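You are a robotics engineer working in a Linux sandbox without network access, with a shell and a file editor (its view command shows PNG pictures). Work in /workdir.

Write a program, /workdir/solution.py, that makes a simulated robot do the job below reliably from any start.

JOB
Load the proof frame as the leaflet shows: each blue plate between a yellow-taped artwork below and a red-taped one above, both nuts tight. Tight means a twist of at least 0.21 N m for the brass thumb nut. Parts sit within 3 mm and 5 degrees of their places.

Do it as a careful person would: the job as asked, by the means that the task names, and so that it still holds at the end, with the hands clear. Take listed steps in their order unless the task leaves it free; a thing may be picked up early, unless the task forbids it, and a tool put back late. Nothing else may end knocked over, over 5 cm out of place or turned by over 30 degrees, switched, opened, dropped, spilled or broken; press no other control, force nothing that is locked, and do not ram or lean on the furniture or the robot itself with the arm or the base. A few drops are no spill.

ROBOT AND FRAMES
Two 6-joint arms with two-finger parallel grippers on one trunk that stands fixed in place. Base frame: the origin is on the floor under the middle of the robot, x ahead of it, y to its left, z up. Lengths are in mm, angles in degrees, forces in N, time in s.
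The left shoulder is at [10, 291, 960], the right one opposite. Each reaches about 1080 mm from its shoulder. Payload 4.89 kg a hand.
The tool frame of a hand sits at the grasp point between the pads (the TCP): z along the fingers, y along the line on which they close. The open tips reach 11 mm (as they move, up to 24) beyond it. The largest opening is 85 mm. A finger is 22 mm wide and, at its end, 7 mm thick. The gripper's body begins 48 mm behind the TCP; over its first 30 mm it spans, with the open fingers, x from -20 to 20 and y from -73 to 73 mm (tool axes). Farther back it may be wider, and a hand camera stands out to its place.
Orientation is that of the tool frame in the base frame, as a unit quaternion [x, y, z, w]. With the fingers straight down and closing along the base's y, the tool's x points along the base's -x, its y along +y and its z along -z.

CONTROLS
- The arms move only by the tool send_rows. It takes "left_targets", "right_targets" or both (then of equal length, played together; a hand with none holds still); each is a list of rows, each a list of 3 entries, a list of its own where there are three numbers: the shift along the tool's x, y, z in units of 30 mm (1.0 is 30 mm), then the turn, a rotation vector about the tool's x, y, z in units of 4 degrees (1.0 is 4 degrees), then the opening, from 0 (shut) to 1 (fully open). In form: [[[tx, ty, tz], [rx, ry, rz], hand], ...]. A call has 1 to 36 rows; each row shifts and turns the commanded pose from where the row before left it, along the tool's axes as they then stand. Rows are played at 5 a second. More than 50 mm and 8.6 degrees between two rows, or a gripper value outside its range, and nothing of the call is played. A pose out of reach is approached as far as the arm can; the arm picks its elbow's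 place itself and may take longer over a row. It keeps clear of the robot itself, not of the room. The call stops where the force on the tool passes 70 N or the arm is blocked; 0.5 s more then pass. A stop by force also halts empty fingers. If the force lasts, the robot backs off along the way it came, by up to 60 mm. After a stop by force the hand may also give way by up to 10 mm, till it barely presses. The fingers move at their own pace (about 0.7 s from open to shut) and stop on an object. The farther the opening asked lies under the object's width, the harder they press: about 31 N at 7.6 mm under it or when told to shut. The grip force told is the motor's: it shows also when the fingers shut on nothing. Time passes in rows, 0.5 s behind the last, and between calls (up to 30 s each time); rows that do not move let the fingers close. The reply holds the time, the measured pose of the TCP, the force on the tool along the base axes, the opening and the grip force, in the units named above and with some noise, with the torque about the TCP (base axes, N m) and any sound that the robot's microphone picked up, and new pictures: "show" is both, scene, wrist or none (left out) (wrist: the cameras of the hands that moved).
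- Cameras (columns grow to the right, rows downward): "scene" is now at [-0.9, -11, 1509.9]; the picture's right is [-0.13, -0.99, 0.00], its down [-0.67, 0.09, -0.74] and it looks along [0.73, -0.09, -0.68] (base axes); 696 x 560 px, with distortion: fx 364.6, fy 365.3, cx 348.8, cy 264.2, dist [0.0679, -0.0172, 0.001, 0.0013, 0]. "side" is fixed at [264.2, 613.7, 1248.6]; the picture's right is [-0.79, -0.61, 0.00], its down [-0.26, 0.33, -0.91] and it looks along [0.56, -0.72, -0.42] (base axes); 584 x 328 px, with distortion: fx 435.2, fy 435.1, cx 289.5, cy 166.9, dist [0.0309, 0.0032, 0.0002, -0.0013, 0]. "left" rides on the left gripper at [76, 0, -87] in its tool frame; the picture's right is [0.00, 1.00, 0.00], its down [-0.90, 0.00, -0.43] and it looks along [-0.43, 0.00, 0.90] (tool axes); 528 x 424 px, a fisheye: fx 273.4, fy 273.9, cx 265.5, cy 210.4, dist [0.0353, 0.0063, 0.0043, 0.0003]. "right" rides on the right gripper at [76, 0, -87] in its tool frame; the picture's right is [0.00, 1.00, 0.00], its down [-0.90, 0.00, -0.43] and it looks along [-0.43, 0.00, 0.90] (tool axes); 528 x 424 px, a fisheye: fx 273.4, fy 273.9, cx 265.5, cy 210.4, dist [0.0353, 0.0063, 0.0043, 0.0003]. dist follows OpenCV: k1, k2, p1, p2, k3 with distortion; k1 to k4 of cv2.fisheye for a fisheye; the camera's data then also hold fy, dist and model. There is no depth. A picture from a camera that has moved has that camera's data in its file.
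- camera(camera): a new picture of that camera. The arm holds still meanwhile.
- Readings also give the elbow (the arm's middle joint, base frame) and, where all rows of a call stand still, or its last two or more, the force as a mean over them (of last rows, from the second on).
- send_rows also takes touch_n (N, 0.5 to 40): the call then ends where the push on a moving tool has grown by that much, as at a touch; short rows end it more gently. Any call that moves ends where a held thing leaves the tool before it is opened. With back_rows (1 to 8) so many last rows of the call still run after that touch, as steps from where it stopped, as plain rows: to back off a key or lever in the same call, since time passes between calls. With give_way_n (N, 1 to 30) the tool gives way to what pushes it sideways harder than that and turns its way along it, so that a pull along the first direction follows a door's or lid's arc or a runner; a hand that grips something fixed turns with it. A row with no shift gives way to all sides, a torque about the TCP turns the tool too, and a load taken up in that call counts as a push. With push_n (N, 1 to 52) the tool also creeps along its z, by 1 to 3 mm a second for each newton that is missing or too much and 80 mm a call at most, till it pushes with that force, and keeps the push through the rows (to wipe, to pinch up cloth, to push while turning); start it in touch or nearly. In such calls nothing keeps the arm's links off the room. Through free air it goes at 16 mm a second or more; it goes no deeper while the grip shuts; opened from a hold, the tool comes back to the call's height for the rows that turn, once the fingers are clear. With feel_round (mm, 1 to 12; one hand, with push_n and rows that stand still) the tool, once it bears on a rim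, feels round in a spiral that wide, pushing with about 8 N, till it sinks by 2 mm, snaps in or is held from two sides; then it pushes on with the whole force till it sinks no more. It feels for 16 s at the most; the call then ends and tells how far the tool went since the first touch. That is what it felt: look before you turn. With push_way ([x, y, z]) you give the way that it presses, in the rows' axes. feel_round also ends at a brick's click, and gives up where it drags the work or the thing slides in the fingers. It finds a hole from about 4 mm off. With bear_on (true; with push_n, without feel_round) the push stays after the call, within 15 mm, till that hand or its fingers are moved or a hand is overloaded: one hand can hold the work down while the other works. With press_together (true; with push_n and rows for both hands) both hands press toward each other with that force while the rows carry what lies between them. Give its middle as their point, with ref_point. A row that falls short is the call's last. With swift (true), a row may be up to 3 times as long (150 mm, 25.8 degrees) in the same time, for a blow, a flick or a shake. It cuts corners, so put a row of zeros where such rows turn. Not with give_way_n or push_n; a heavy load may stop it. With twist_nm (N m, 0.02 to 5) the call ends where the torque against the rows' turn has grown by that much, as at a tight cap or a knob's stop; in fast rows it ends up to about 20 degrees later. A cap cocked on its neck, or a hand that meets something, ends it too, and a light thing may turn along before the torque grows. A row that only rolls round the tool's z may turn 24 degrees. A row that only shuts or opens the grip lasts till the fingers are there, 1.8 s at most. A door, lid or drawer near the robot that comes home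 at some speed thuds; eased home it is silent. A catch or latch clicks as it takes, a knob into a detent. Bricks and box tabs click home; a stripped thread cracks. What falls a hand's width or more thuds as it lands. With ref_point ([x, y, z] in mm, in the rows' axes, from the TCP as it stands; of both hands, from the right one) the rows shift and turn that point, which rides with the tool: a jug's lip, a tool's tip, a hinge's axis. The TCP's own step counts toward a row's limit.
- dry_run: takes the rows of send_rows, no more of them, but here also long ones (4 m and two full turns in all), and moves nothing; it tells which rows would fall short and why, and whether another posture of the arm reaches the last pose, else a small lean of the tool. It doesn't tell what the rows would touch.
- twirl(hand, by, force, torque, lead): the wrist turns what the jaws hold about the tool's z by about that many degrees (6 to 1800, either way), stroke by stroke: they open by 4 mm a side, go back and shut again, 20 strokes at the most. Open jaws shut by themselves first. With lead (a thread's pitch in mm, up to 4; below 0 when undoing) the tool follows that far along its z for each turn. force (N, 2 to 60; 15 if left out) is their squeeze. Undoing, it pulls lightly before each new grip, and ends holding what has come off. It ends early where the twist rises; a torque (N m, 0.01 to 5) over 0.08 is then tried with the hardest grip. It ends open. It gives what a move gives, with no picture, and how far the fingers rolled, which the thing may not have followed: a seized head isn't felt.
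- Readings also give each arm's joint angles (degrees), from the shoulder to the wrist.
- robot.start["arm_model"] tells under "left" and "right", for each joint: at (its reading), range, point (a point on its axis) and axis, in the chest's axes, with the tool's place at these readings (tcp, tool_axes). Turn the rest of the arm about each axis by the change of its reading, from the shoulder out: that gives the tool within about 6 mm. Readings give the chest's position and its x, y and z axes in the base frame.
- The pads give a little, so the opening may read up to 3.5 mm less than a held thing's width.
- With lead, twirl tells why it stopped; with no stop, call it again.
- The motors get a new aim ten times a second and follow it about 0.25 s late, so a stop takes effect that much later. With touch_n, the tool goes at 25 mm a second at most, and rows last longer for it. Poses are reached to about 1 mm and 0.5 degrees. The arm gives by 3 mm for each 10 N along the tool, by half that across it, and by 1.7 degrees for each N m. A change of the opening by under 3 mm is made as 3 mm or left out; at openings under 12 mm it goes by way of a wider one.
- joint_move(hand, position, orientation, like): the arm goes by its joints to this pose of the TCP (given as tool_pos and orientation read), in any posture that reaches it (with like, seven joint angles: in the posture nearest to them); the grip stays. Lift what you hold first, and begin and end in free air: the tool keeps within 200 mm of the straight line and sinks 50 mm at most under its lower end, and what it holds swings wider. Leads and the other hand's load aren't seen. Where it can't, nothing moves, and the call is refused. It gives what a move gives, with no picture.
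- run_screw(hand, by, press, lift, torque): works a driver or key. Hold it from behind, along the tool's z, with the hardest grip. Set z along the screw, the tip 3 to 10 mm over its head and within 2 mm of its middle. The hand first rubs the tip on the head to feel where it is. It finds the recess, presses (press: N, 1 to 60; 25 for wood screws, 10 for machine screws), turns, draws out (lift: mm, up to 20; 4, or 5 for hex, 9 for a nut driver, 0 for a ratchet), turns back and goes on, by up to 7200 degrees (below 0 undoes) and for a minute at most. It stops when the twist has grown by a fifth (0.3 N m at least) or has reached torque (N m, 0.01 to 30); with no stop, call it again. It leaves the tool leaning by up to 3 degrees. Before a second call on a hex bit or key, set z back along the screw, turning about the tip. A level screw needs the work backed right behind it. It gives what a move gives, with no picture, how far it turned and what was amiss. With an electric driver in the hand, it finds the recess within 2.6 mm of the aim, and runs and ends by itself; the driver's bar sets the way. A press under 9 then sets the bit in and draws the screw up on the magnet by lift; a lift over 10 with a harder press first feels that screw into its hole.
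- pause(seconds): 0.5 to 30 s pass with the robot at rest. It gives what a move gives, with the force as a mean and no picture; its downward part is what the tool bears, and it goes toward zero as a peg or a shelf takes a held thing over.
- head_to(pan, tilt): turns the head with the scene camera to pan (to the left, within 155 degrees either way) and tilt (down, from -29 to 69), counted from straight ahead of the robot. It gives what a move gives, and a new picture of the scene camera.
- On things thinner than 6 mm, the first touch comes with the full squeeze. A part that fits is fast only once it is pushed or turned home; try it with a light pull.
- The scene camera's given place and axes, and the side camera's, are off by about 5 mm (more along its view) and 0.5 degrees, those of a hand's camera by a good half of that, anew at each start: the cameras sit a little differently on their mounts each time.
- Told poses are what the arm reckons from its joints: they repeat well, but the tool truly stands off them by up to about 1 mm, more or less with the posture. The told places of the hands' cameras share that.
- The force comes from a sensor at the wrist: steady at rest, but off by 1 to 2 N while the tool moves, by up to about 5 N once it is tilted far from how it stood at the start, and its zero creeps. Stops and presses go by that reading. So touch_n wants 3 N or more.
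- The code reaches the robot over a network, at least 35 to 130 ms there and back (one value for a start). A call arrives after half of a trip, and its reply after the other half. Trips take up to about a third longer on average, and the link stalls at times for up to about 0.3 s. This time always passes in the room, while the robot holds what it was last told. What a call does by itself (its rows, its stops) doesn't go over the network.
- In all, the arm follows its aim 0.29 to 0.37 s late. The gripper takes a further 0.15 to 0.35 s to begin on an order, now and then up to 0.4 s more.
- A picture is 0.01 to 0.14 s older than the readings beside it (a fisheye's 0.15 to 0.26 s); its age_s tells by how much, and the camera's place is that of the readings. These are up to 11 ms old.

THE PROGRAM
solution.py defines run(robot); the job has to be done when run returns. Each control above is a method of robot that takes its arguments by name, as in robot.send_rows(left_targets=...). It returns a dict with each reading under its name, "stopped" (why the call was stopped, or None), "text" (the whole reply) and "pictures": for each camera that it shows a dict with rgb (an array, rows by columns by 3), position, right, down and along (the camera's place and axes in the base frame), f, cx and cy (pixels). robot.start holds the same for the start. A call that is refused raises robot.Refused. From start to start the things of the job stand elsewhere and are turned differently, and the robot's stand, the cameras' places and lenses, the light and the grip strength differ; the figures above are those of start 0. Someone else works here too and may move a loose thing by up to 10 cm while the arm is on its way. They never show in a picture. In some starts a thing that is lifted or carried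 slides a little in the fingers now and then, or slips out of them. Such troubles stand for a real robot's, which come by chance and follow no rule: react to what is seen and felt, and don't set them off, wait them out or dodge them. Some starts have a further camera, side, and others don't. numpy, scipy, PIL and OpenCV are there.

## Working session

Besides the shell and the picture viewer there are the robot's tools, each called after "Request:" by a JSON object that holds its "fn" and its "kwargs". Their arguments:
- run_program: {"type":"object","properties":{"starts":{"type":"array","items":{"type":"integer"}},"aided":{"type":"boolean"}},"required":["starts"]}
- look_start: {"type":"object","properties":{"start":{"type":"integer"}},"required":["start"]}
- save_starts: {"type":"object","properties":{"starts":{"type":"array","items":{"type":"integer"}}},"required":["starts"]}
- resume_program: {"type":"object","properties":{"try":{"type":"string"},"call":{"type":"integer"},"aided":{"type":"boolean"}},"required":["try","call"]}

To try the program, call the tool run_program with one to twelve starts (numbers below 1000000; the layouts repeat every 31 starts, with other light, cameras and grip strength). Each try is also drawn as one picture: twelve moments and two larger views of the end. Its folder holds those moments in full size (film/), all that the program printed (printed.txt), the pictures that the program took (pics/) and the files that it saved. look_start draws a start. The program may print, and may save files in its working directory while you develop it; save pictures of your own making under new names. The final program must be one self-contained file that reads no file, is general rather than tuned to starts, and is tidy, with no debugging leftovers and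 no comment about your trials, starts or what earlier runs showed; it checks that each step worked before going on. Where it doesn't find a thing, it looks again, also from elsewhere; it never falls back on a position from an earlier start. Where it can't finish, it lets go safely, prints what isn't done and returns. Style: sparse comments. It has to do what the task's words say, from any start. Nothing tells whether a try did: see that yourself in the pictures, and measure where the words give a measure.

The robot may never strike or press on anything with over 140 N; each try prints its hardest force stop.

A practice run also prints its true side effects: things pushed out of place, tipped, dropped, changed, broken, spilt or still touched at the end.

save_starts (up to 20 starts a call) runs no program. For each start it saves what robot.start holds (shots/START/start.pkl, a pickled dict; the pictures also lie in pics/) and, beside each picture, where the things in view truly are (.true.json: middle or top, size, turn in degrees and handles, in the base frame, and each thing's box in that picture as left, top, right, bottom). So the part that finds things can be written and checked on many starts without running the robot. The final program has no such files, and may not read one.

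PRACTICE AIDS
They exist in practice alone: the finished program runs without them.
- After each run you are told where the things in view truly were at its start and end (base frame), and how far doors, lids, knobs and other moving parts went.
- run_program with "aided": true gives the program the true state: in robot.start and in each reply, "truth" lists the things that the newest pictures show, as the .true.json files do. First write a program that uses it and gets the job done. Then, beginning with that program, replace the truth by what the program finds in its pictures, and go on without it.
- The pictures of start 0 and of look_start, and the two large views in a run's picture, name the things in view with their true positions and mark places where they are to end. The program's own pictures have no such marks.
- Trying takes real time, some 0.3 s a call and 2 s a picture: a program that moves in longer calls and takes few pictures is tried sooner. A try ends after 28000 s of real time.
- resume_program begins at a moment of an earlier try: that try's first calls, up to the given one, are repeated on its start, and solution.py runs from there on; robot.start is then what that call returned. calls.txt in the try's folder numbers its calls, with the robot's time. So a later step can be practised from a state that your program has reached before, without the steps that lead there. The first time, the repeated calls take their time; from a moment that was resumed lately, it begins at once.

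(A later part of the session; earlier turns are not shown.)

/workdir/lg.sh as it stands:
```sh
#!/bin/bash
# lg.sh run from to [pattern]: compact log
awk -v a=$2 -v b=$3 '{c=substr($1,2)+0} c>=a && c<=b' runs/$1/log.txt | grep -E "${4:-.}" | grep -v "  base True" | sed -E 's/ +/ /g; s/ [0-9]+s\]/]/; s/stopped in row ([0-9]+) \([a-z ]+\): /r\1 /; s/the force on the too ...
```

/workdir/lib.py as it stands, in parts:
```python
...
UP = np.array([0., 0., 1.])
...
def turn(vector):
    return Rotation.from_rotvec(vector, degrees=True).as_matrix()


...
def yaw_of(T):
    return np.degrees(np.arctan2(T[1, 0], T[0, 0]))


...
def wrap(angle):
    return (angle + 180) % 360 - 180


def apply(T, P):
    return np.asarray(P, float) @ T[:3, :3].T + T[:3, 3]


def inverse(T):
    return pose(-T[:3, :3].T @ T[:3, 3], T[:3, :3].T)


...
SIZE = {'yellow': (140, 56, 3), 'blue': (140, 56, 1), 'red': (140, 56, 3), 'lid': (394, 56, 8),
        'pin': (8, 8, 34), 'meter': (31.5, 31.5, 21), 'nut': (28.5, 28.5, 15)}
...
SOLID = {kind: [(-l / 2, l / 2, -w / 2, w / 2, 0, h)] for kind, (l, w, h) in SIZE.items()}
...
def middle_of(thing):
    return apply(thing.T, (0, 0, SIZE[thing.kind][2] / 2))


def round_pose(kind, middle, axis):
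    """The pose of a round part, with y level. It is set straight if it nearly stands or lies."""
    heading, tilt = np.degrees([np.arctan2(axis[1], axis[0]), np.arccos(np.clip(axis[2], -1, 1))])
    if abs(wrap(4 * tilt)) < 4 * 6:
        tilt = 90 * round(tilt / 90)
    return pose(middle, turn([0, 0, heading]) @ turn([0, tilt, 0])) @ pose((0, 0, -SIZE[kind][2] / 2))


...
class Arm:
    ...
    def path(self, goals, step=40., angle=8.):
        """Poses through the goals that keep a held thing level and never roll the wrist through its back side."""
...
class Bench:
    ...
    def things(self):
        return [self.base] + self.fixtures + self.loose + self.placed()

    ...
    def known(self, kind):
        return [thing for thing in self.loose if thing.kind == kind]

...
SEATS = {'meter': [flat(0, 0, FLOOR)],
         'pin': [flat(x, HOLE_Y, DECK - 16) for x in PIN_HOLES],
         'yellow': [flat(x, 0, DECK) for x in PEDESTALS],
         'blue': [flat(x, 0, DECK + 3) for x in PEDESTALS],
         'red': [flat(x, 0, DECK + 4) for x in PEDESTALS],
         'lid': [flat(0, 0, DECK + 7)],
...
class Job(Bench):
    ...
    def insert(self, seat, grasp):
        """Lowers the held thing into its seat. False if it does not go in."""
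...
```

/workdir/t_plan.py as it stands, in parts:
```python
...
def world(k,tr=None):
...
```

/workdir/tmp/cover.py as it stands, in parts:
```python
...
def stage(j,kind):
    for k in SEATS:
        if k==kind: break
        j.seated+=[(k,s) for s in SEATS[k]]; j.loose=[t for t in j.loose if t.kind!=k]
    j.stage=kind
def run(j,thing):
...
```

View /workdir/runs/079_start252/film.png

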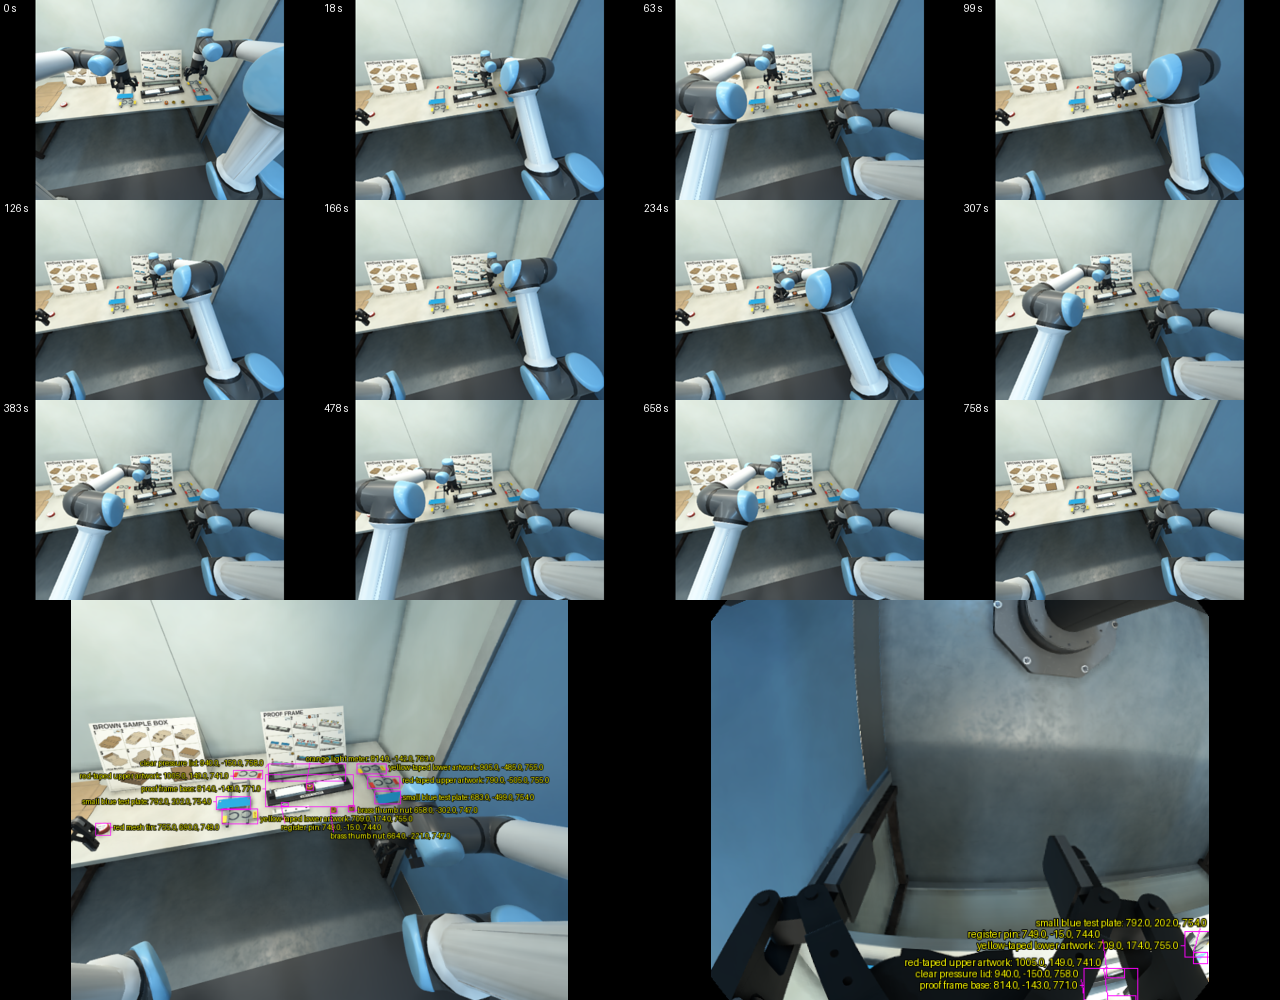

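```bash
cd /workdir && ./lg.sh 079_start252 128 400 'look_round|PLAN|plan|TROUBLE' | head -50; cat tmp/last.py; python tmp/last.py 079_start252:44 079_start252:45 079_start252:46 079_start252:50; sed -n 1,60p src/c_parts.py
```

```text
[139 p46] look_round pin True [749.4 -14.8 744.5] axis [ 2.4 -9.7 0 ]
[139 p46] NO PLAN
[151 p49] look_round pin True [748.6 -15.7 751 ] axis [ 1.9 -9 3.8]
[151 p49] NO PLAN
[151 p49] TROUBLE there is no safe way to take the register pin
[156 p51] NO PLAN
[167 p54] look_round pin True [749.8 -15.4 744.5] axis [ 2.4 -9.7 0 ]
[167 p54] NO PLAN
[167 p54] TROUBLE there is no safe way to take the register pin
[172 p56] NO PLAN
[183 p59] look_round pin True [749.4 -14.5 744.5] axis [ 2.4 -9.7 0 ]
[183 p59] NO PLAN
[183 p59] TROUBLE there is no safe way to take the register pin
[188 p61] NO PLAN
[199 p64] look_round pin True [748.5 -14.6 751 ] axis [ 1.9 -9.1 3.8]
[199 p64] NO PLAN
[199 p64] TROUBLE there is no safe way to take the register pin
[204 p66] NO PLAN
[215 p69] look_round pin True [749.7 -15.1 744.5] axis [ 2.4 -9.7 0 ]
[215 p69] NO PLAN
[215 p69] TROUBLE there is no safe way to take the register pin
[220 p71] NO PLAN
[231 p74] look_round pin True [749.7 -15 744.5] axis [ 2.7 -9.6 0 ]
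[231 p74] NO PLAN
[231 p74] TROUBLE there is no safe way to take the register pin
[236 p76] NO PLAN
[247 p79] look_round pin True [749.7 -15.2 744.5] axis [ 2.5 -9.7 0 ]
[247 p79] NO PLAN
[247 p79] TROUBLE there is no safe way to take the register pin
[252 p81] NO PLAN
[263 p84] look_round pin True [749.8 -15 744.5] axis [ 2.5 -9.7 0 ]
[263 p84] NO PLAN
[263 p84] TROUBLE there is no safe way to take the register pin
[268 p86] NO PLAN
[279 p89] look_round pin True [749.8 -14.7 744.5] axis [ 2.3 -9.7 0 ]
[279 p89] NO PLAN
[279 p89] TROUBLE there is no safe way to take the register pin
[284 p91] NO PLAN
[295 p94] look_round pin True [749.1 -14.6 744.5] axis [ 2.4 -9.7 0 ]
[295 p94] NO PLAN
[295 p94] TROUBLE there is no safe way to take the register pin
[300 p96] NO PLAN
[311 p99] look_round pin True [748.7 -15.2 751 ] axis [ 2 -9.1 3.8]
[311 p99] NO PLAN
[311 p99] TROUBLE there is no safe way to take the register pin
[316 p101] NO PLAN
[327 p104] look_round pin True [748.8 -15.5 751 ] axis [ 2 -9 3.8]
[327 p104] NO PLAN
[327 p104] TROUBLE there is no safe way to take the register pin
[332 p106] NO PLAN
import sys; sys.path.insert(0,'.')
from rv import *
import ds,re
ims=[];lab=[]
for a in sys.argv[1:]:
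    run,p=a.split(':'); V=Views('runs/'+run); ims.append(V.rgb(int(p))); lab.append(a)
ds.mont(ims,'tmp/m.png',min(3,len(ims)),lab,s=1 if len(ims)<=6 else .8)

# ---------------------------------------------------------------- the parts

# A part's frame lies under its middle: x along its length, y toward its register holes.
PEDESTALS = (-95., 95.)
PIN_HOLES = (-156., -34., 34., 156.)
STUDS = (-182., 182.)
SOCKETS = (-67.5, -22.5, 22.5, 67.5)
HOLE_Y, FLOOR, DECK, STUD_TOP, RAIL_TOP = 16., 12.5, 29., 61., 14.
LAYERS = ('yellow', 'blue', 'red')
ARTWORKS = ('yellow', 'red')
SIZE = {'yellow': (140, 56, 3), 'blue': (140, 56, 1), 'red': (140, 56, 3), 'lid': (394, 56, 8),
        'pin': (8, 8, 34), 'meter': (31.5, 31.5, 21), 'nut': (28.5, 28.5, 15)}
ROUND = ('pin', 'meter', 'nut')
NAME = {'yellow': 'yellow-taped artwork', 'blue': 'blue plate', 'red': 'red-taped artwork', 'lid': 'lid',
        'pin': 'register pin', 'meter': 'light meter', 'nut': 'thumb nut', 'holder': 'holder of the pins'}

WARM = np.array([.55, 0, -.55])
GLASS = np.array([-.3, .5, .25])
DECKS = [np.vstack([rectangle(x - 70.1, x + 70.1, -24.1, 24.1, DECK, BRIGHT, 16)]
                   + [circle(x + side, HOLE_Y, DECK, 3.9, DARK, -18) for side in (-61, 61)]) for x in PEDESTALS]
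RIM = np.vstack([rectangle(-204.9, 204.9, -47.9, 47.9, 11.9, DARK, 12, 5),
                 rectangle(-203.9, 203.9, -47.4, 47.4, 1.9, DARK, -10, 5),
                 rectangle(-55.2, 55.2, -46.1, -31.8, 13.3, BRIGHT, step=2)])
TAPES = np.vstack([rectangle(x - 9.1, x + 9.1, -28.3, 9.1, 2.7, WARM) for x in (-61.1, 61.1)])
PRINT = np.vstack([circle(x, 0, 3, r, tone, span=(-135, 145))
                   for x in (-25.5, 25.5) for r, tone in ((21.9, DARK), (16.2, BRIGHT))])
OUTLINE = {
    'base': np.vstack(DECKS + [RIM]),
    'yellow': np.vstack([TAPES, PRINT]),
    'red': np.vstack([TAPES, PRINT]),
    'blue': np.vstack([rectangle(-70, 70, -28, 28, .8, -WARM)]
                      + [circle(x, HOLE_Y, .8, 4.25, WARM, count=20) for x in (-61, 61)]),
    'lid': np.vstack([rectangle(-196.8, 196.8, -28.1, 28.1, z, DARK, wall, 4) for z, wall in ((8, 8), (.3, -8))]
                     + [rectangle(-166.7, 166.7, -25, 25, z, GLASS, wall, 6) for z, wall in ((8, -8), (.3, 8))]
                     + [circle(x, 0, 8, 4.5, DARK, count=12) for x in STUDS]),
    'nut': np.vstack([circle(0, 0, 15, 14.05, WARM, 10, 36), circle(0, 0, 5.2, 14.05, WARM, -10, 36),
                      circle(0, 0, 15, 4.1, DARK, count=12)]),
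    'meter': np.vstack([circle(0, 0, 20.2, 15.75, WARM, 20, 36), circle(0, 0, 1, 15.75, WARM, -20, 36),
                        circle(0, 0, 21.2, 10.8, -WARM), circle(0, 0, 21.2, 5.1, BRIGHT, count=16)]),
    'holder': np.vstack([rectangle(-79.8, 79.8, -12.45, 12.45, 12.1, BRIGHT, 12)]
                        + [circle(x, 0, 12.1, 4.6, DARK, -22) for x in SOCKETS]),
    'rack': np.vstack([rectangle(-140, 140, y - 5.1, y + 5.1, z, DARK, wall, 4)
                       for y in (-40, 40) for z, wall in ((RAIL_TOP, 14), (.3, -14))]
                      + [line((x, -y, z), (x, y, z), DARK, wall, 2)
                         for x, y in ((132, -30), (138, 30)) for z, wall in ((6, 6), (.3, -6))]),
}

# Solid shapes, as boxes (x0, x1, y0, y1, z0, z1).
SOLID = {kind: [(-l / 2, l / 2, -w / 2, w / 2, 0, h)] for kind, (l, w, h) in SIZE.items()}
SOLID['base'] = ([(-205, 205, -48, 48, 0, 13), (-20, 20, -20, 20, 0, 21)]
                 + [(x - 70, x + 70, -24, 24, 0, DECK) for x in PEDESTALS]
                 + [(x - 12, x + 12, -19, 19, 0, 36.5) for x in STUDS]
                 + [(x - 4, x + 4, -4, 4, 0, STUD_TOP) for x in STUDS])
SOLID['rack'] = [(-140, 140, y - 5, y + 5, 0, RAIL_TOP) for y in (-40, 40)] + [(131, 139, -35, 35, 0, 6)]
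SOLID['stand'] = [(x - 5, x + 5, -42, 42, 0, RAIL_TOP) for x in (-130, 130)] + [(-125, 125, -5, 5, 0, 6)]
SOLID['holder'] = [(-80, 80, -12.5, 12.5, 0, 12)]
SOLID['leaflet'] = [(-215, 215, 0, 330, -40, 0)]
# The leaflets of this job and of the next one along the bench, from the lid's stand.
LEAFLETS = [pose((x, 48, 0), turn([54, 0, 0])) for x in (0, -700)]
```

View /workdir/tmp/m.png

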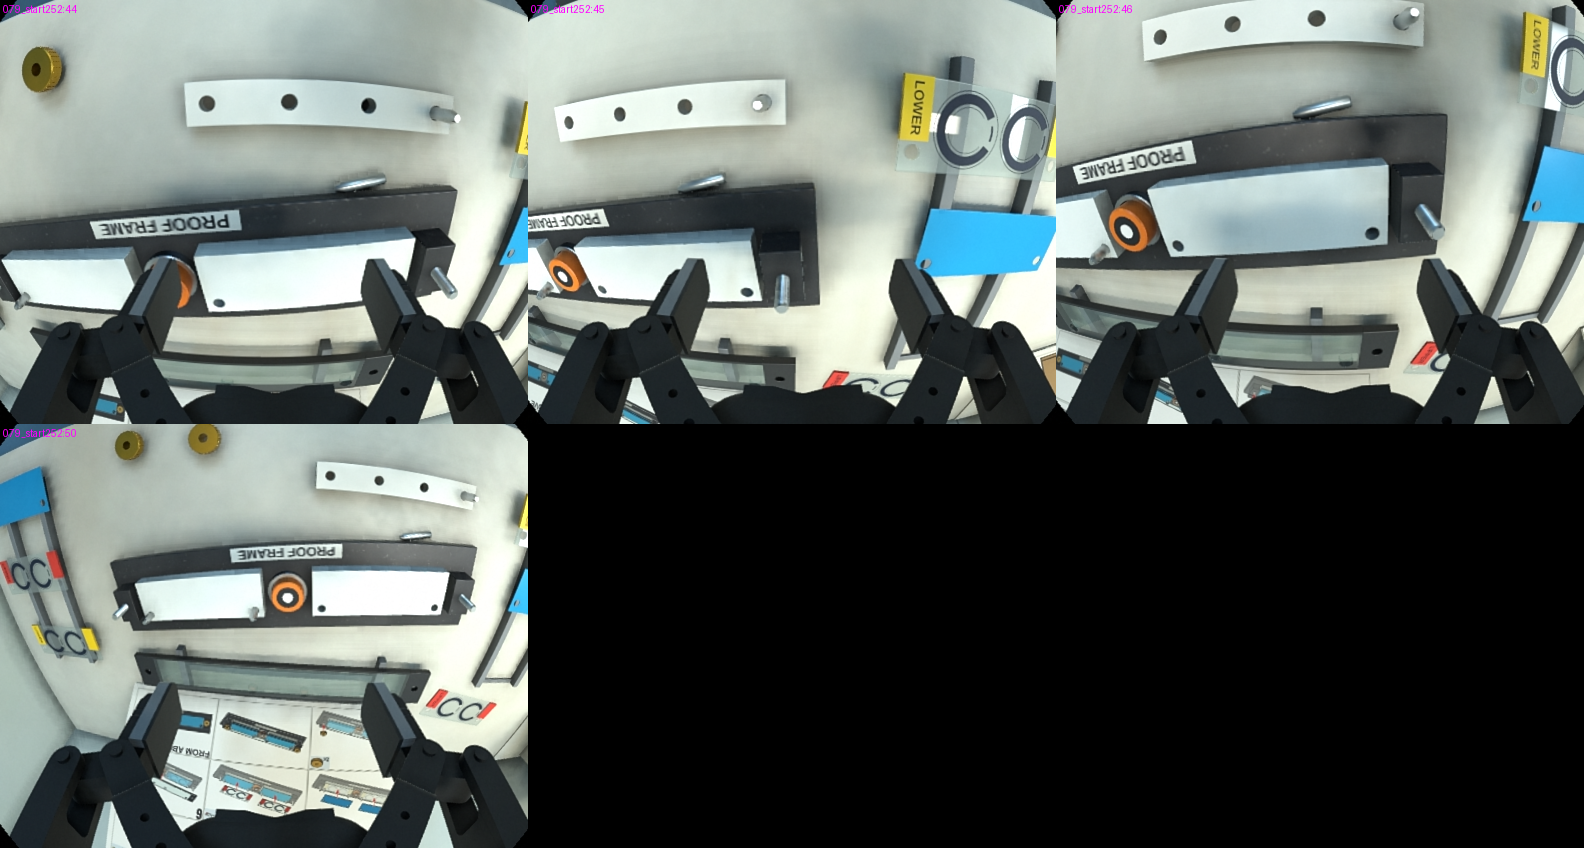

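```bash
cd /workdir && sed -n 12,200p tmp/cover.py; cat t_plan.py | head -60; grep -n "def gripper_blocks" -A22 src/*.py; grep -n "def tip_length" -A6 src/*.py
```

```text
        if k==kind: break
        j.seated+=[(k,s) for s in SEATS[k]]; j.loose=[t for t in j.loose if t.kind!=k]
    j.stage=kind
def run(j,thing):
    out=[]; j.wanted=thing; want=thing; seat=max(j.open_seats(thing.kind),key=lambda s:(j.base.T@s)[1,3]*np.sign((thing.T-j.base.T)[1,3]))
    for _ in range(14):
        s=seat if thing is want else j.open_seats(thing.kind)[0]
        g=j.plan(thing,s)
        if not g:
            try: thing=j.in_the_way(thing,s); out.append('clear:'+thing.kind); continue
            except Trouble:
                if 'm0' in out: return False,out
                out.append('m0'); continue
        j.arm=j.arms[g.hand]
        if isinstance(g,Push): out.append(('drag' if g.presses else 'push')+f'{g.goal[:2,3]}'); thing.T=g.goal
        elif thing is want and apart(g.goal,j.base.T@seat)<1: return True,out
        else: out.append('relay'); thing.T=g.goal; thing=want
    return False,out
def case(mode,seed):
    rng=np.random.default_rng(seed); k=int(rng.integers(16)); j=world(k)
    if rng.random()<.25: j.base.T=j.base.T@flat(0,0,0,180)
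    kind=rng.choice({'art':['yellow','red'],'round':['meter','nut'],'blue':['blue']}[mode]); stage(j,kind)
    thing=j.known(kind)[rng.integers(len(j.known(kind)))]; T0=thing.T
    if mode=='art':
        side=np.sign(T0[1,3]-j.base.T[1,3]); T0=flat(j.front+315+rng.uniform(35,85),j.wall+265+335*side+rng.uniform(-35,35),740,-90+rng.uniform(-30,30))
    for _ in range(300):
        a=rng.uniform(0,2*np.pi); d=rng.uniform(30,100 if mode!='blue' else 150)
        thing.T=flat(T0[0,3]+d*np.cos(a),T0[1,3]+d*np.sin(a),740,yaw_of(T0)+rng.uniform(-15,15))
        if free(j,thing): return k,j,thing
    return k,j,None
if __name__=='__main__':
    mode=sys.argv[1]
    for seed in (range(int(sys.argv[2]),int(sys.argv[3])) if sys.argv[2]!='-' else map(int,sys.argv[3:])):
        k,j,thing=case(mode,seed)
        if thing is None: continue
        d=f'{seed} L{k} lid{j.front+315:.0f},{j.wall+265:.0f} {thing.kind} {thing.T[:2,3]} y{yaw_of(thing.T):.0f}'; t0=time.time(); ok,out=run(j,thing)
        print('OK  ' if ok else 'FAIL',d,' '.join(out),f'{time.time()-t0:.0f}s',flush=True)
from dv import *
import time,types
KEY={'yellow':'yellow','red':'red-t','blue':'blue','nut':'nut','meter':'meter','lid':'lid'}
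def world(k,tr=None):
    from fake import Fake
    j=Job(Fake(0)); tr=tr or alltruth(k)
    b=[t for t in tr if 'base' in t['name']][0]; lid=[t for t in tr if 'lid' in t['name']][0]['centre']
    j.base=Thing('base',flat(*b['centre'][:2],740,b['yaw'])); j.holder=Thing('holder',flat(lid[0]-240,lid[1]+110,740,90))
    st=flat(*lid[:2],740,-90); j.wall=lid[1]-265; j.front=lid[0]-315
    j.fixtures=[j.holder,Thing('stand',st),*[Thing('leaflet',st@T) for T in LEAFLETS]]+[Thing('rack',flat(lid[0]-135,lid[1]+335*s,740)) for s in (-1,1)]
    j.loose=[Thing('pin',j.holder.T@pose((x,0,0))) for x in SOCKETS]
    for kind,key in KEY.items():
        for t in tr:
            if key in t['name']:
                c=np.array(t['centre'],float); T=flat(*c,t['yaw']); tilt=t.get('tilt',0)
                if tilt>15: T=T@pose(R=turn([-tilt,0,0]))
                elif tilt>3:
                    ry=lid[1]+335*np.sign(c[1]-lid[1]); T=T@pose(R=turn([0,tilt*np.sign(ry-c[1]),0]))
                T=T@pose((0,0,-SIZE[kind][2]/2))
                if tilt<=3: T[2,3]=754 if T[2,3]>748 else 740
                j.loose.append(Thing(kind,T))
    return j
def desc(g,thing):
    y,l=yaw_and_lean(g.tool); y2,l2=yaw_and_lean(g.goal@g.hold)
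    return f"{g.hand[0].upper()}{g.cost:.0f}[y{y:.0f} l{l[0]:.0f},{l[1]:.0f} x{g.hold[0,3]:.0f} o{g.opening:.0f}]"
def sim(j,verbose=True):
    out=[];bad=0
    for kind in SEATS:
        seats=list(SEATS[kind]); o=[]; j.stage=kind
        for _ in range(14):
            if not seats: break
            end=max if j.arm.hand=='left' else min
            thing=end(j.known(kind),key=lambda t:t.T[1,3]); seat=end(seats,key=lambda s:(j.base.T@s)[1,3])
            g=j.plan(thing,seat)
            if not g: o.append(f'FAIL{thing.T[:3,3].round()}'); j.loose.remove(thing); seats=[s for s in seats if s is not seat]; continue
            if isinstance(g,Push): o.append(f'PUSH{g.hand[0]}[{thing.T[:2,3].round()} {yaw_of(thing.T):.0f}->{g.goal[:2,3].round()} {yaw_of(g.goal):.0f}]'); thing.T=g.goal
            elif apart(g.goal,j.base.T@seat)<1: j.loose.remove(thing); j.seated.append((kind,seat)); seats=[s for s in seats if s is not seat]; o.append(desc(g,thing) if g.cost>50 else g.hand[0].upper())
            else: o.append('relay'+desc(g,thing)+f'->{g.goal[:2,3].round()}'); thing.T=g.goal
            j.arm=j.arms[g.hand]
        out.append(kind+' '+' '.join(o))
    return ' | '.join(out)
if __name__=='__main__':
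    for k in map(int,sys.argv[1:]):
        t0=time.time(); j=world(abs(k)%100); j.base.T=j.base.T@flat(0,0,0,180*(k>=100)); print(k,sim(j),round(time.time()-t0))
src/b_view.py:9:def gripper_blocks(opening):
src/b_view.py-10-    """The gripper as blocks (the four corners of one end, then of the other) in the tool frame."""
src/b_view.py-11-    tip, w = tip_length(opening), opening / 2
src/b_view.py-12-
src/b_view.py-13-    def block(*levels):
src/b_view.py-14-        return [(sx * x, y, z) for x, ys, z in levels for sx in (-1, 1) for y in ys]
src/b_view.py-15-
src/b_view.py-16-    blocks = [block((15, (-38, 38), -56), (37, (-38, 38), -70)), block((37, (-38, 38), -70), (38, (-42, 42), -140))]
src/b_view.py-17-    for s in (-1, 1):
src/b_view.py-18-        blocks.append(block((11, (s * w, s * (w + 7)), tip), (11, (s * w, s * (w + 7)), tip - 18)))
src/b_view.py-19-        blocks.append(block((11, (s * w, s * (w + 7)), tip - 18), (14, (s * w, s * (w + 22)), tip - 40)))
src/b_view.py-20-        blocks.append(block((16, (s * (w + 1), s * (w + 24)), tip - 41), (20, (s * 10, s * (45 + w * .6)), -66)))
src/b_view.py-21-    return [np.array(b, float) for b in blocks]
src/b_view.py-22-
src/b_view.py-23-
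src/b_view.py-24-class View:
src/b_view.py-25-    """A picture, the pose of its camera and the pixels that show the room."""
src/b_view.py-26-
src/b_view.py-27-    def __init__(self, picture, tool=None, mount=None, opening=85):
src/b_view.py-28-        self.f = np.array([picture['f'], picture['fy']])
src/b_view.py-29-        self.centre = np.array([picture['cx'], picture['cy']])
src/b_view.py-30-        self.dist = np.array(picture['dist'], float)
src/b_view.py-31-        self.fisheye = picture['model'] == 'fisheye'
src/b_view.py:4:def tip_length(opening):
src/b_view.py-5-    """How far the fingertips reach beyond the TCP."""
src/b_view.py-6-    return np.interp(opening, [0, 15, 29, 40, 56, 70, 85], [23.8, 24.2, 23.5, 22.5, 19.8, 16.2, 10.9])
src/b_view.py-7-
src/b_view.py-8-
src/b_view.py-9-def gripper_blocks(opening):
src/b_view.py-10-    """The gripper as blocks (the four corners of one end, then of the other) in the tool frame."""
```

```bash
cd /workdir && cat src/c_round.py
```

```text
# ---------------------------------------------------------------- round parts in any attitude

# A contour is drawn about the part's axis, with the camera toward y, and has the brighter or warmer side on its left.
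# Each row holds a corner (3), the weight of the stroke that ends there, and the range of the cosine between
# the axis and the way to the camera in which that stroke shows.

def stroke(corners, weight=1., shows=(-1, 1), step=6.):
    corners = np.array(corners, float)
    legs = [np.linspace(a, b, 2 + int(norm(b - a) / step))[1:] for a, b in zip(corners, corners[1:])]
    points = np.vstack([corners[0]] + legs)
    rows = np.hstack([points, np.tile([weight, *shows], (len(points), 1))])
    rows[0, 3] = 0
    return rows


def either_way(corners, weight=1.):
    """Steel may be darker or brighter than what is behind it."""
    return np.vstack([stroke(corners, weight), stroke(corners[::-1], weight)])


def arc(r, z, start, end):
    angles = np.radians(np.linspace(start, end, 3 + int(r * abs(end - start) / 300)))
    return [(r * np.cos(a), r * np.sin(a), z) for a in angles]


def drum(r, z0, z1):
    return stroke(arc(r, z0, 0, 180) + arc(r, z1, 180, 360) + [(r, 0, z0)])


CONTOUR = {
    'pin': np.vstack([either_way(arc(3.8, .3, 0, 180), 2),
                      either_way([(-3.8, 0, 29)] + arc(1.7, 34, 180, 360) + [(3.8, 0, 29)], 2)]
                     + [either_way([(x, 0, z0), (x, 0, z1)], weight)
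                        for x in (-3.8, 3.8) for z0, z1, weight in ((-9, -3.1, -1), (0, 29, 1), (34, 39.9, -1))]
                     + [stroke([(x, 0, 15 + 10 * x), (x, 0, 15 - 10 * x)], shows=(-.6, .6)) for x in (-1.3, 1.3)]),
    'nut': np.vstack([drum(14.1, 5.2, 15),
                      stroke([(6.2, 0, 4)] + arc(6.2, 0, 0, 180) + [(-6.2, 0, 4)], shows=(-.45, .45)),
                      stroke(arc(4.1, 15, 360, 0), 2, (.4, 1)), stroke(arc(4.1, 0, 360, 0), 2, (-1, -.4))]),
    'meter': np.vstack([drum(15.75, .5, 20.2), stroke(arc(10.8, 21.2, 360, 0), shows=(.3, 1))]),
}


def middle_of(thing):
    return apply(thing.T, (0, 0, SIZE[thing.kind][2] / 2))


def round_pose(kind, middle, axis):
    """The pose of a round part, with y level. It is set straight if it nearly stands or lies."""
    heading, tilt = np.degrees([np.arctan2(axis[1], axis[0]), np.arccos(np.clip(axis[2], -1, 1))])
    if abs(wrap(4 * tilt)) < 4 * 6:
        tilt = 90 * round(tilt / 90)
    return pose(middle, turn([0, 0, heading]) @ turn([0, tilt, 0])) @ pose((0, 0, -SIZE[kind][2] / 2))


def edge_maps(view, kind):
    """For each of 16 directions, how well an edge of the part runs through each pixel."""
    image = cv2.GaussianBlur(view.rgb @ np.float32(BRIGHT if kind == 'pin' else WARM), (0, 0), .7)
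    gx, gy = (cv2.Sobel(image, -1, *d) / 8 for d in ((1, 0), (0, 1)))
    size = np.hypot(gx, gy) + 1e-9
    v, u = np.indices(size.shape, np.float32)
    beside = [cv2.remap(size, u + s * gx / size, v + s * gy / size, cv2.INTER_LINEAR) for s in (-1, 1)]
    strength = (size >= np.maximum(*beside)) * size ** 2 / (size ** 2 + .012 ** 2)
    facing = [np.maximum(gx * math.sin(a) - gy * math.cos(a), 0) / size for a in np.arange(16) * np.pi / 8]
    return np.array([(2.5 * cv2.GaussianBlur(strength * f ** 8, (0, 0), 1) - .15) * view.mask for f in facing])


def agreement(view, maps, kind, guesses):
    """For each guess (the part's middle and axis): the length of contour that is on edges, and the whole length."""
    rows = CONTOUR[kind]
    middles, axes = np.moveaxis(np.float32((guesses - [view.T[:3, 3], (0, 0, 0)]) @ view.T[:3, :3]), 1, 0)
    distance = norm(middles)[:, None]
    cosine = -(middles * axes).sum(1, keepdims=True) / distance
    sign = np.sign(cosine)
    y = -(middles / distance + cosine * axes) * sign + np.float32(1e-4)
    y /= norm(y)[:, None]
    corners = np.float32(rows[:, :3] - (0, 0, SIZE[kind][2] / 2))
    uv = view.pixels(middles[:, None] + corners @ np.stack([np.cross(y, axes), y, axes], 1))
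    steps = np.diff(uv, axis=1) * sign[..., None]
    direction = np.rint(np.arctan2(steps[..., 1], steps[..., 0]) * (8 / np.pi)).astype(int) % 16
    weight = norm(steps) * distance / view.f[0] * rows[1:, 3] * ((cosine >= rows[1:, 4]) & (cosine <= rows[1:, 5]))
    match = maps[(direction, *view.cells((uv[:, 1:] + uv[:, :-1]) / 2))]
    return (weight * match).sum(1), np.maximum(weight, 0).sum(1)


def distinct(guesses, scores, count, gap):
    """The best guesses that differ from each other."""
    chosen, scores = [], scores.copy()
    while len(chosen) < count and np.isfinite(scores).any():
        chosen.append(guesses[scores.argmax()])
        scores[norm(guesses[:, 0] - chosen[-1][0]) + 10 * norm(guesses[:, 1] - chosen[-1][1]) < gap] = -np.inf
    return np.array(chosen)


def locate(views, kind, guesses):
    """Improves the best of many guesses at a round part. Returns its pose and how well that fits."""
    sights = [(view, edge_maps(view, kind)) for view in views]

    def match(guesses):
        parts = np.array_split(guesses, 1 + len(guesses) // 5000)
        return sum(np.hstack([agreement(*sight, kind, part) for part in parts]) for sight in sights)

    guesses = distinct(guesses, match(guesses)[0], 20, 8)
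    guesses = np.vstack([guesses, guesses[np.abs(guesses[:, 1, 2]) < .9] * [[1], [-1]]])
    random = np.random.default_rng(0)
    for spread in np.geomspace(2.5, .25, 12):
        steps = random.normal(size=(len(guesses), 150, 2, 3)) * [[spread], [spread / 18]]
        if kind == 'pin':
            # A pin's faint edges tell too little of its height, so it stays on what it rests on.
            steps[:, :, 0, 2], steps[:, :, 1] = 0, steps[:, :, 1, :1] * np.cross(UP, guesses[:, None, 1])
        steps[:, 0] = 0
        trials = guesses[:, None] + steps
        trials[:, :, 1] /= norm(trials[:, :, 1])[..., None]
        best = match(trials.reshape(-1, 2, 3))[0].reshape(len(guesses), -1).argmax(1)
        guesses = trials[np.arange(len(guesses)), best]
    scores, lengths = match(guesses)
    best = scores.argmax()
    return round_pose(kind, *guesses[best]), scores[best] / lengths[best]


def tint(view, kind):
    """How much each pixel looks like brass, or like the orange meter."""
    r, g, b = np.moveaxis(cv2.GaussianBlur(view.rgb, (0, 0), 1), -1, 0)
    likeness = np.clip((r - b - .06) / .12, 0, 1) * ((g - b > .55 * (r - b)) == (kind == 'nut')) * view.mask
    return cv2.GaussianBlur(cv2.morphologyEx(likeness, cv2.MORPH_CLOSE, np.ones((21, 21))), (0, 0), 3)


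def changes(before, after, level):
    """How much each pixel differs between two pictures from the same place, leaving out warm-coloured things."""
    bench = np.c_[after.T[:2, 3] + np.mgrid[0:201:50, -150:151:50].reshape(2, -1).T, np.full(35, level)]
    warp = cv2.findHomography(before.project(bench), after.project(bench))[0]
    pair = cv2.warpPerspective(before.rgb, warp, before.mask.shape[::-1], borderMode=cv2.BORDER_REPLICATE), after.rgb
    old, new = (np.log(cv2.GaussianBlur(rgb, (0, 0), .7) + .15) for rgb in pair)
    new -= cv2.medianBlur(np.clip((new - old) * 200 + 128, 0, 255).astype(np.uint8), 31) / np.float32(200) - .64
    cross = cv2.getStructuringElement(cv2.MORPH_CROSS, (3, 3))
    excess = np.maximum(new - cv2.dilate(old, cross), cv2.erode(old, cross) - new).mean(2)
    warm = ndimage.binary_dilation(np.maximum(*(rgb @ WARM for rgb in pair)) > .1, iterations=7)
    return np.clip(excess / .15, 0, 1) * ~warm


def likeliest(sights, kind, guesses):
    """The guesses that best fill a patch in the images of several views."""
    _, width, height = SIZE[kind]
    inside = [(s * height, t * width) for s in np.linspace(-.42, .42, 7) for t in (-.3, 0, .3)]
    around = ([(s * height, t * (width / 2 + 7)) for s in (-.4, 0, .4) for t in (-1, 1)]
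              + [(s * (height / 2 + 8), t * width) for s in (-1, 1) for t in (-.3, .3)])

    def mean(spots):
        total, count = 0, 0
        for view, image in sights:
            side = np.cross(guesses[:, 1], guesses[:, 0] - view.T[:3, 3]) + 1e-9
            axes = np.stack([guesses[:, 1], side / norm(side)[:, None]], 1)
            cells = view.cells(view.project(guesses[:, :1] + np.array(spots) @ axes))
            total, count = total + (image * view.mask)[cells].mean(1), count + view.mask[cells].mean(1)
        return total / np.maximum(count, 2)

    guesses = guesses[np.argsort(-mean([(0, 0)]))[:30000]]
    scores = mean(inside) - mean(around) + .05 * guesses[:, 1, 2].round()
    return distinct(guesses, np.where(scores > .15, scores, -np.inf), 6, 35)


def is_filled(view, T):
    """Whether a pin stands in the dark hole whose mouth is at T. It hides the hole's bright far rim."""
    x, y, _ = T[:3, 3] - view.T[:3, 3]
    T = flat(*T[:3, 3], np.degrees(np.arctan2(y, x)))
    inside = np.vstack([circle(0, 0, 0, r, DARK, count=n)[:, :3] for r, n in ((1.2, 6), (2.8, 12))])
    hole, _ = view.colours(apply(T, inside))
    rim, _ = view.colours(apply(T, circle(0, 0, 0, 5.5, DARK, count=9, span=(-40, 50))[:, :3]))
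    return np.median(hole) > .56 * np.percentile(rim, 25)
```

```bash
cd /workdir && nproc && cat > tmp/cover_pin.py <<'E'
import sys; sys.path.insert(0,'.'); sys.path.insert(0,'tmp')
from cover import *
def pin_case(seed,kind='pin'):
    rng=np.random.default_rng(seed); k=int(rng.integers(16)); j=world(k); stage(j,kind); j.front0=j.front; j.front=-np.inf
    i=int(rng.integers(len(SEATS[kind]))); things=sorted(j.known(kind),key=lambda t:t.T[1,3]); seats=sorted(SEATS[kind],key=lambda s:(j.base.T@s)[1,3])
    for t,s in zip(things[:i],seats): j.loose.remove(t); j.seated.append((kind,s))
    thing=things[i]; _,w,h=SIZE[kind]
    boxes=[(inverse(t.T),b) for t in j.things() if t is not thing and t.kind!='leaflet' and t.T[2,3]<745 for b in SOLID[t.kind]]
    prof=[(-17,4),(-8,4),(2,4),(12,4),(17,1.7)] if kind=='pin' else [(-h/2,w/2),(0,w/2),(h/2,w/2)]
    def gap(m,a):
        ax=turn([0,0,a])[:,0]; n=np.cross(UP,ax)
        P=np.array([m+ax*s+n*r*t for s,r in prof for t in (-1,0,1)])
        g=np.inf
        for Ti,b in boxes:
            Q=apply(Ti,P); g=min(g,np.max([b[0]-Q[:,0],Q[:,0]-b[1],b[2]-Q[:,1],Q[:,1]-b[3]],0).min())
        return g
    for _ in range(500):
        s=rng.random(); m=thing.T[:3,3]*(1-s)+s*(j.base.T@seats[i])[:3,3]+np.r_[rng.normal(size=2)*35,0]; m[2]=740+w/2; a=rng.uniform(0,360)
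        if gap(m,a)<0: continue
        d=turn([0,0,a+90*rng.choice([-1,1])])[:,0]
        for n in range(200):
            if gap(m+d*.5,a)<0: break
            m=m+d*.5
        else: continue
        if rng.random()<.7:
            best=None
            for e in (-1,1):
                piv=m+turn([0,0,a])[:,0]*h/2*e; sg=-np.sign(np.cross(d,m-piv)[2]); seq=[(m,a)]
                for da in range(1,90):
                    mm=piv+turn([0,0,sg*da])@(m-piv)
                    for back in np.arange(0,2.1,.25):
                        if gap(mm-d*back,a+sg*da)>=0: break
                    else: break
                    seq.append((mm-d*back,a+sg*da))
                if best is None or len(seq)>len(best): best=seq
            m,a=best[int(min(1,rng.uniform(.3,1.5))*(len(best)-1))]
        thing.T=round_pose(kind,m,turn([0,0,a])[:,0]); return k,j,thing,a
if __name__=='__main__':
    kind=sys.argv[1]
    for seed in (range(int(sys.argv[2]),int(sys.argv[3])) if sys.argv[2]!='-' else map(int,sys.argv[3:])):
        k,j,thing,a=pin_case(seed,kind); m=middle_of(thing)
        d=f'{seed} L{k} at {m[:2]} base{apply(inverse(j.base.T),m)[:2]} a{wrap(a-yaw_of(j.base.T)):.0f} holder{apply(inverse(j.holder.T),m)[:2]} a{wrap(a-yaw_of(j.holder.T)):.0f}'; t0=time.time()
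        costs=[]; pl=j.plan
        def plan(*a):
            g=pl(*a)
            if isinstance(g,Grasp): costs.append(f'c{g.cost:.0f} o{g.opening:.0f}')
            return g
        j.plan=plan
        ok,out=run(j,thing)
        print('OK  ' if ok else 'FAIL',d,' '.join(out),costs[:1],f'{time.time()-t0:.0f}s',flush=True)
E
(timeout 550 python tmp/cover_pin.py pin 0 25 > tmp/cp0.txt 2>&1 &) ; timeout 550 python tmp/cover_pin.py pin 25 50 > tmp/cp1.txt 2>&1; cat tmp/cp0.txt tmp/cp1.txt
```

```text
2
OK   0 L13 at [773. -33.] base[-103.  -53.] a7 holder[  7. -73.] a-175 m0 relay relay ['c87 o43'] 37s
OK   1 L7 at [729. -27.] base[-146.  -75.] a-76 holder[ 13. -29.] a108 relay ['c109 o25'] 23s
OK   2 L13 at [ 758. -223.] base[ 87. -62.] a-40 holder[-183.  -58.] a138 relay relay ['c43 o17'] 7s
OK   3 L12 at [ 771. -209.] base[ 55. -59.] a145 holder[-169.  -71.] a-38 m0 relay relay ['c57 o17'] 25s
OK   4 L11 at [727. -93.] base[-179. -106.] a48 holder[ 47. -27.] a-136 relay relay ['c47 o17'] 38s
OK   5 L10 at [756. -97.] base[-89. -64.] a113 holder[-57. -56.] a-63 relay relay ['c23 o17'] 39s
FAIL 6 L7 at [679. -74.] base[-103. -128.] a-18 holder[-34.  21.] a166 m0 [] 4s
OK   7 L15 at [ 727. -113.] base[167.  80.] a-6 holder[ 27. -27.] a-3 relay relay ['c57 o51'] 42s
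OK   8 L11 at [ 764. -244.] base[-31. -60.] a37 holder[-104.  -64.] a-147 relay relay ['c58 o17'] 33s
OK   9 L6 at [734. -15.] base[-213. -138.] a-11 holder[75. 16.] a168 relay relay ['c80 o51'] 36s
OK   10 L12 at [729.   9.] base[-161. -113.] a-114 holder[ 49. -29.] a63 relay relay ['c23 o25'] 45s
OK   11 L2 at [690. -87.] base[ -53. -145.] a-28 holder[-97.  10.] a151 relay ['c80 o25'] 24s
OK   12 L9 at [829. -51.] base[-16. -53.] a-2 holder[-61. -79.] a178 m0 relay relay ['c77 o51'] 32s
FAIL 13 L14 at [902. -32.] base[-145.   62.] a42 holder[  58. -202.] a-141 clear:lid m0 [] 2s
OK   14 L2 at [721.  90.] base[-230. -117.] a168 holder[ 80. -21.] a-13 relay relay ['c35 o25'] 37s
FAIL 15 L14 at [ 780. -116.] base[-56. -55.] a-9 holder[-26. -80.] a168 m0 [] 3s
OK   25 L8 at [ 768. -125.] base[-15. -52.] a-179 holder[-85. -68.] a-1 m0 relay relay ['c82 o51'] 43s
OK   26 L13 at [ 757. -191.] base[ 55. -65.] a-58 holder[-151.  -57.] a120 relay ['c98 o25'] 6s
FAIL 27 L0 at [ 749. -102.] base[-90. -56.] a-12 holder[-62. -49.] a173 m0 [] 5s
OK   28 L10 at [ 741. -103.] base[-85. -80.] a-171 holder[-63. -41.] a13 relay ['c83 o17'] 24s
OK   29 L14 at [ 690. -178.] base[  12. -141.] a116 holder[-88.  10.] a-67 relay relay ['c45 o25'] 27s
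FAIL 30 L1 at [ 750. -212.] base[-99.  58.] a160 holder[-172.  -50.] a158 m0 [] 3s
FAIL 31 L8 at [769. -26.] base[-115.  -55.] a-11 holder[ 14. -69.] a167 m0 [] 4s
FAIL 32 L14 at [ 930. -291.] base[112. 104.] a10 holder[-201. -230.] a-173 clear:lid m0 [] 2s
FAIL 33 L14 at [ 720. -116.] base[ -52. -115.] a173 holder[-26. -20.] a-10 m0 [] 8s
OK   34 L1 at [ 675. -255.] base[-145.  131.] a65 holder[-215.   25.] a63 relay relay ['c60 o51'] 27s
FAIL 35 L1 at [680. -28.] base[ 83. 134.] a-159 holder[12. 20.] a-161 m0 [] 12s
OK   36 L6 at [ 807. -233.] base[  4. -61.] a43 holder[-143.  -57.] a-138 relay relay ['c50 o17'] 25s
FAIL 37 L2 at [721. -53.] base[ -88. -114.] a-154 holder[-63. -21.] a25 m0 [] 4s
FAIL 38 L3 at [718.  43.] base[-116. -121.] a-5 holder[ 33. -18.] a172 m0 [] 12s
FAIL 39 L15 at [ 720. -142.] base[138.  89.] a-173 holder[ -2. -20.] a-170 m0 [] 4s
FAIL 40 L8 at [719. -66.] base[ -73. -104.] a-166 holder[-26. -19.] a12 m0 [] 4s
FAIL 41 L10 at [723. -48.] base[-141.  -93.] a-152 holder[ -8. -23.] a32 m0 [] 4s
OK   42 L1 at [763.  28.] base[141.  53.] a-175 holder[ 68. -63.] a-177 m0 relay relay ['c77 o51'] 47s
OK   43 L8 at [728. -36.] base[-102.  -95.] a-117 holder[  4. -28.] a61 relay relay ['c23 o25'] 46s
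OK   44 L10 at [ 720. -108.] base[ -81. -101.] a151 holder[-68. -20.] a-25 relay relay ['c76 o51'] 41s
FAIL 45 L14 at [ 778. -144.] base[-27. -56.] a18 holder[-54. -78.] a-165 m0 [] 4s
OK   46 L8 at [736. 135.] base[-274.  -94.] a95 holder[175. -36.] a-87 clear:yellow relay m0 relay relay ['c39 o70'] 33s
FAIL 47 L1 at [719.   4.] base[116.  96.] a169 holder[ 44. -19.] a167 m0 [] 9s
OK   48 L2 at [765.  77.] base[-218.  -73.] a-35 holder[ 67. -65.] a144 relay ['c79 o25'] 25s
OK   49 L0 at [ 706. -172.] base[ -24. -105.] a72 holder[-132.   -6.] a-103 relay relay ['c26 o25'] 38s
```

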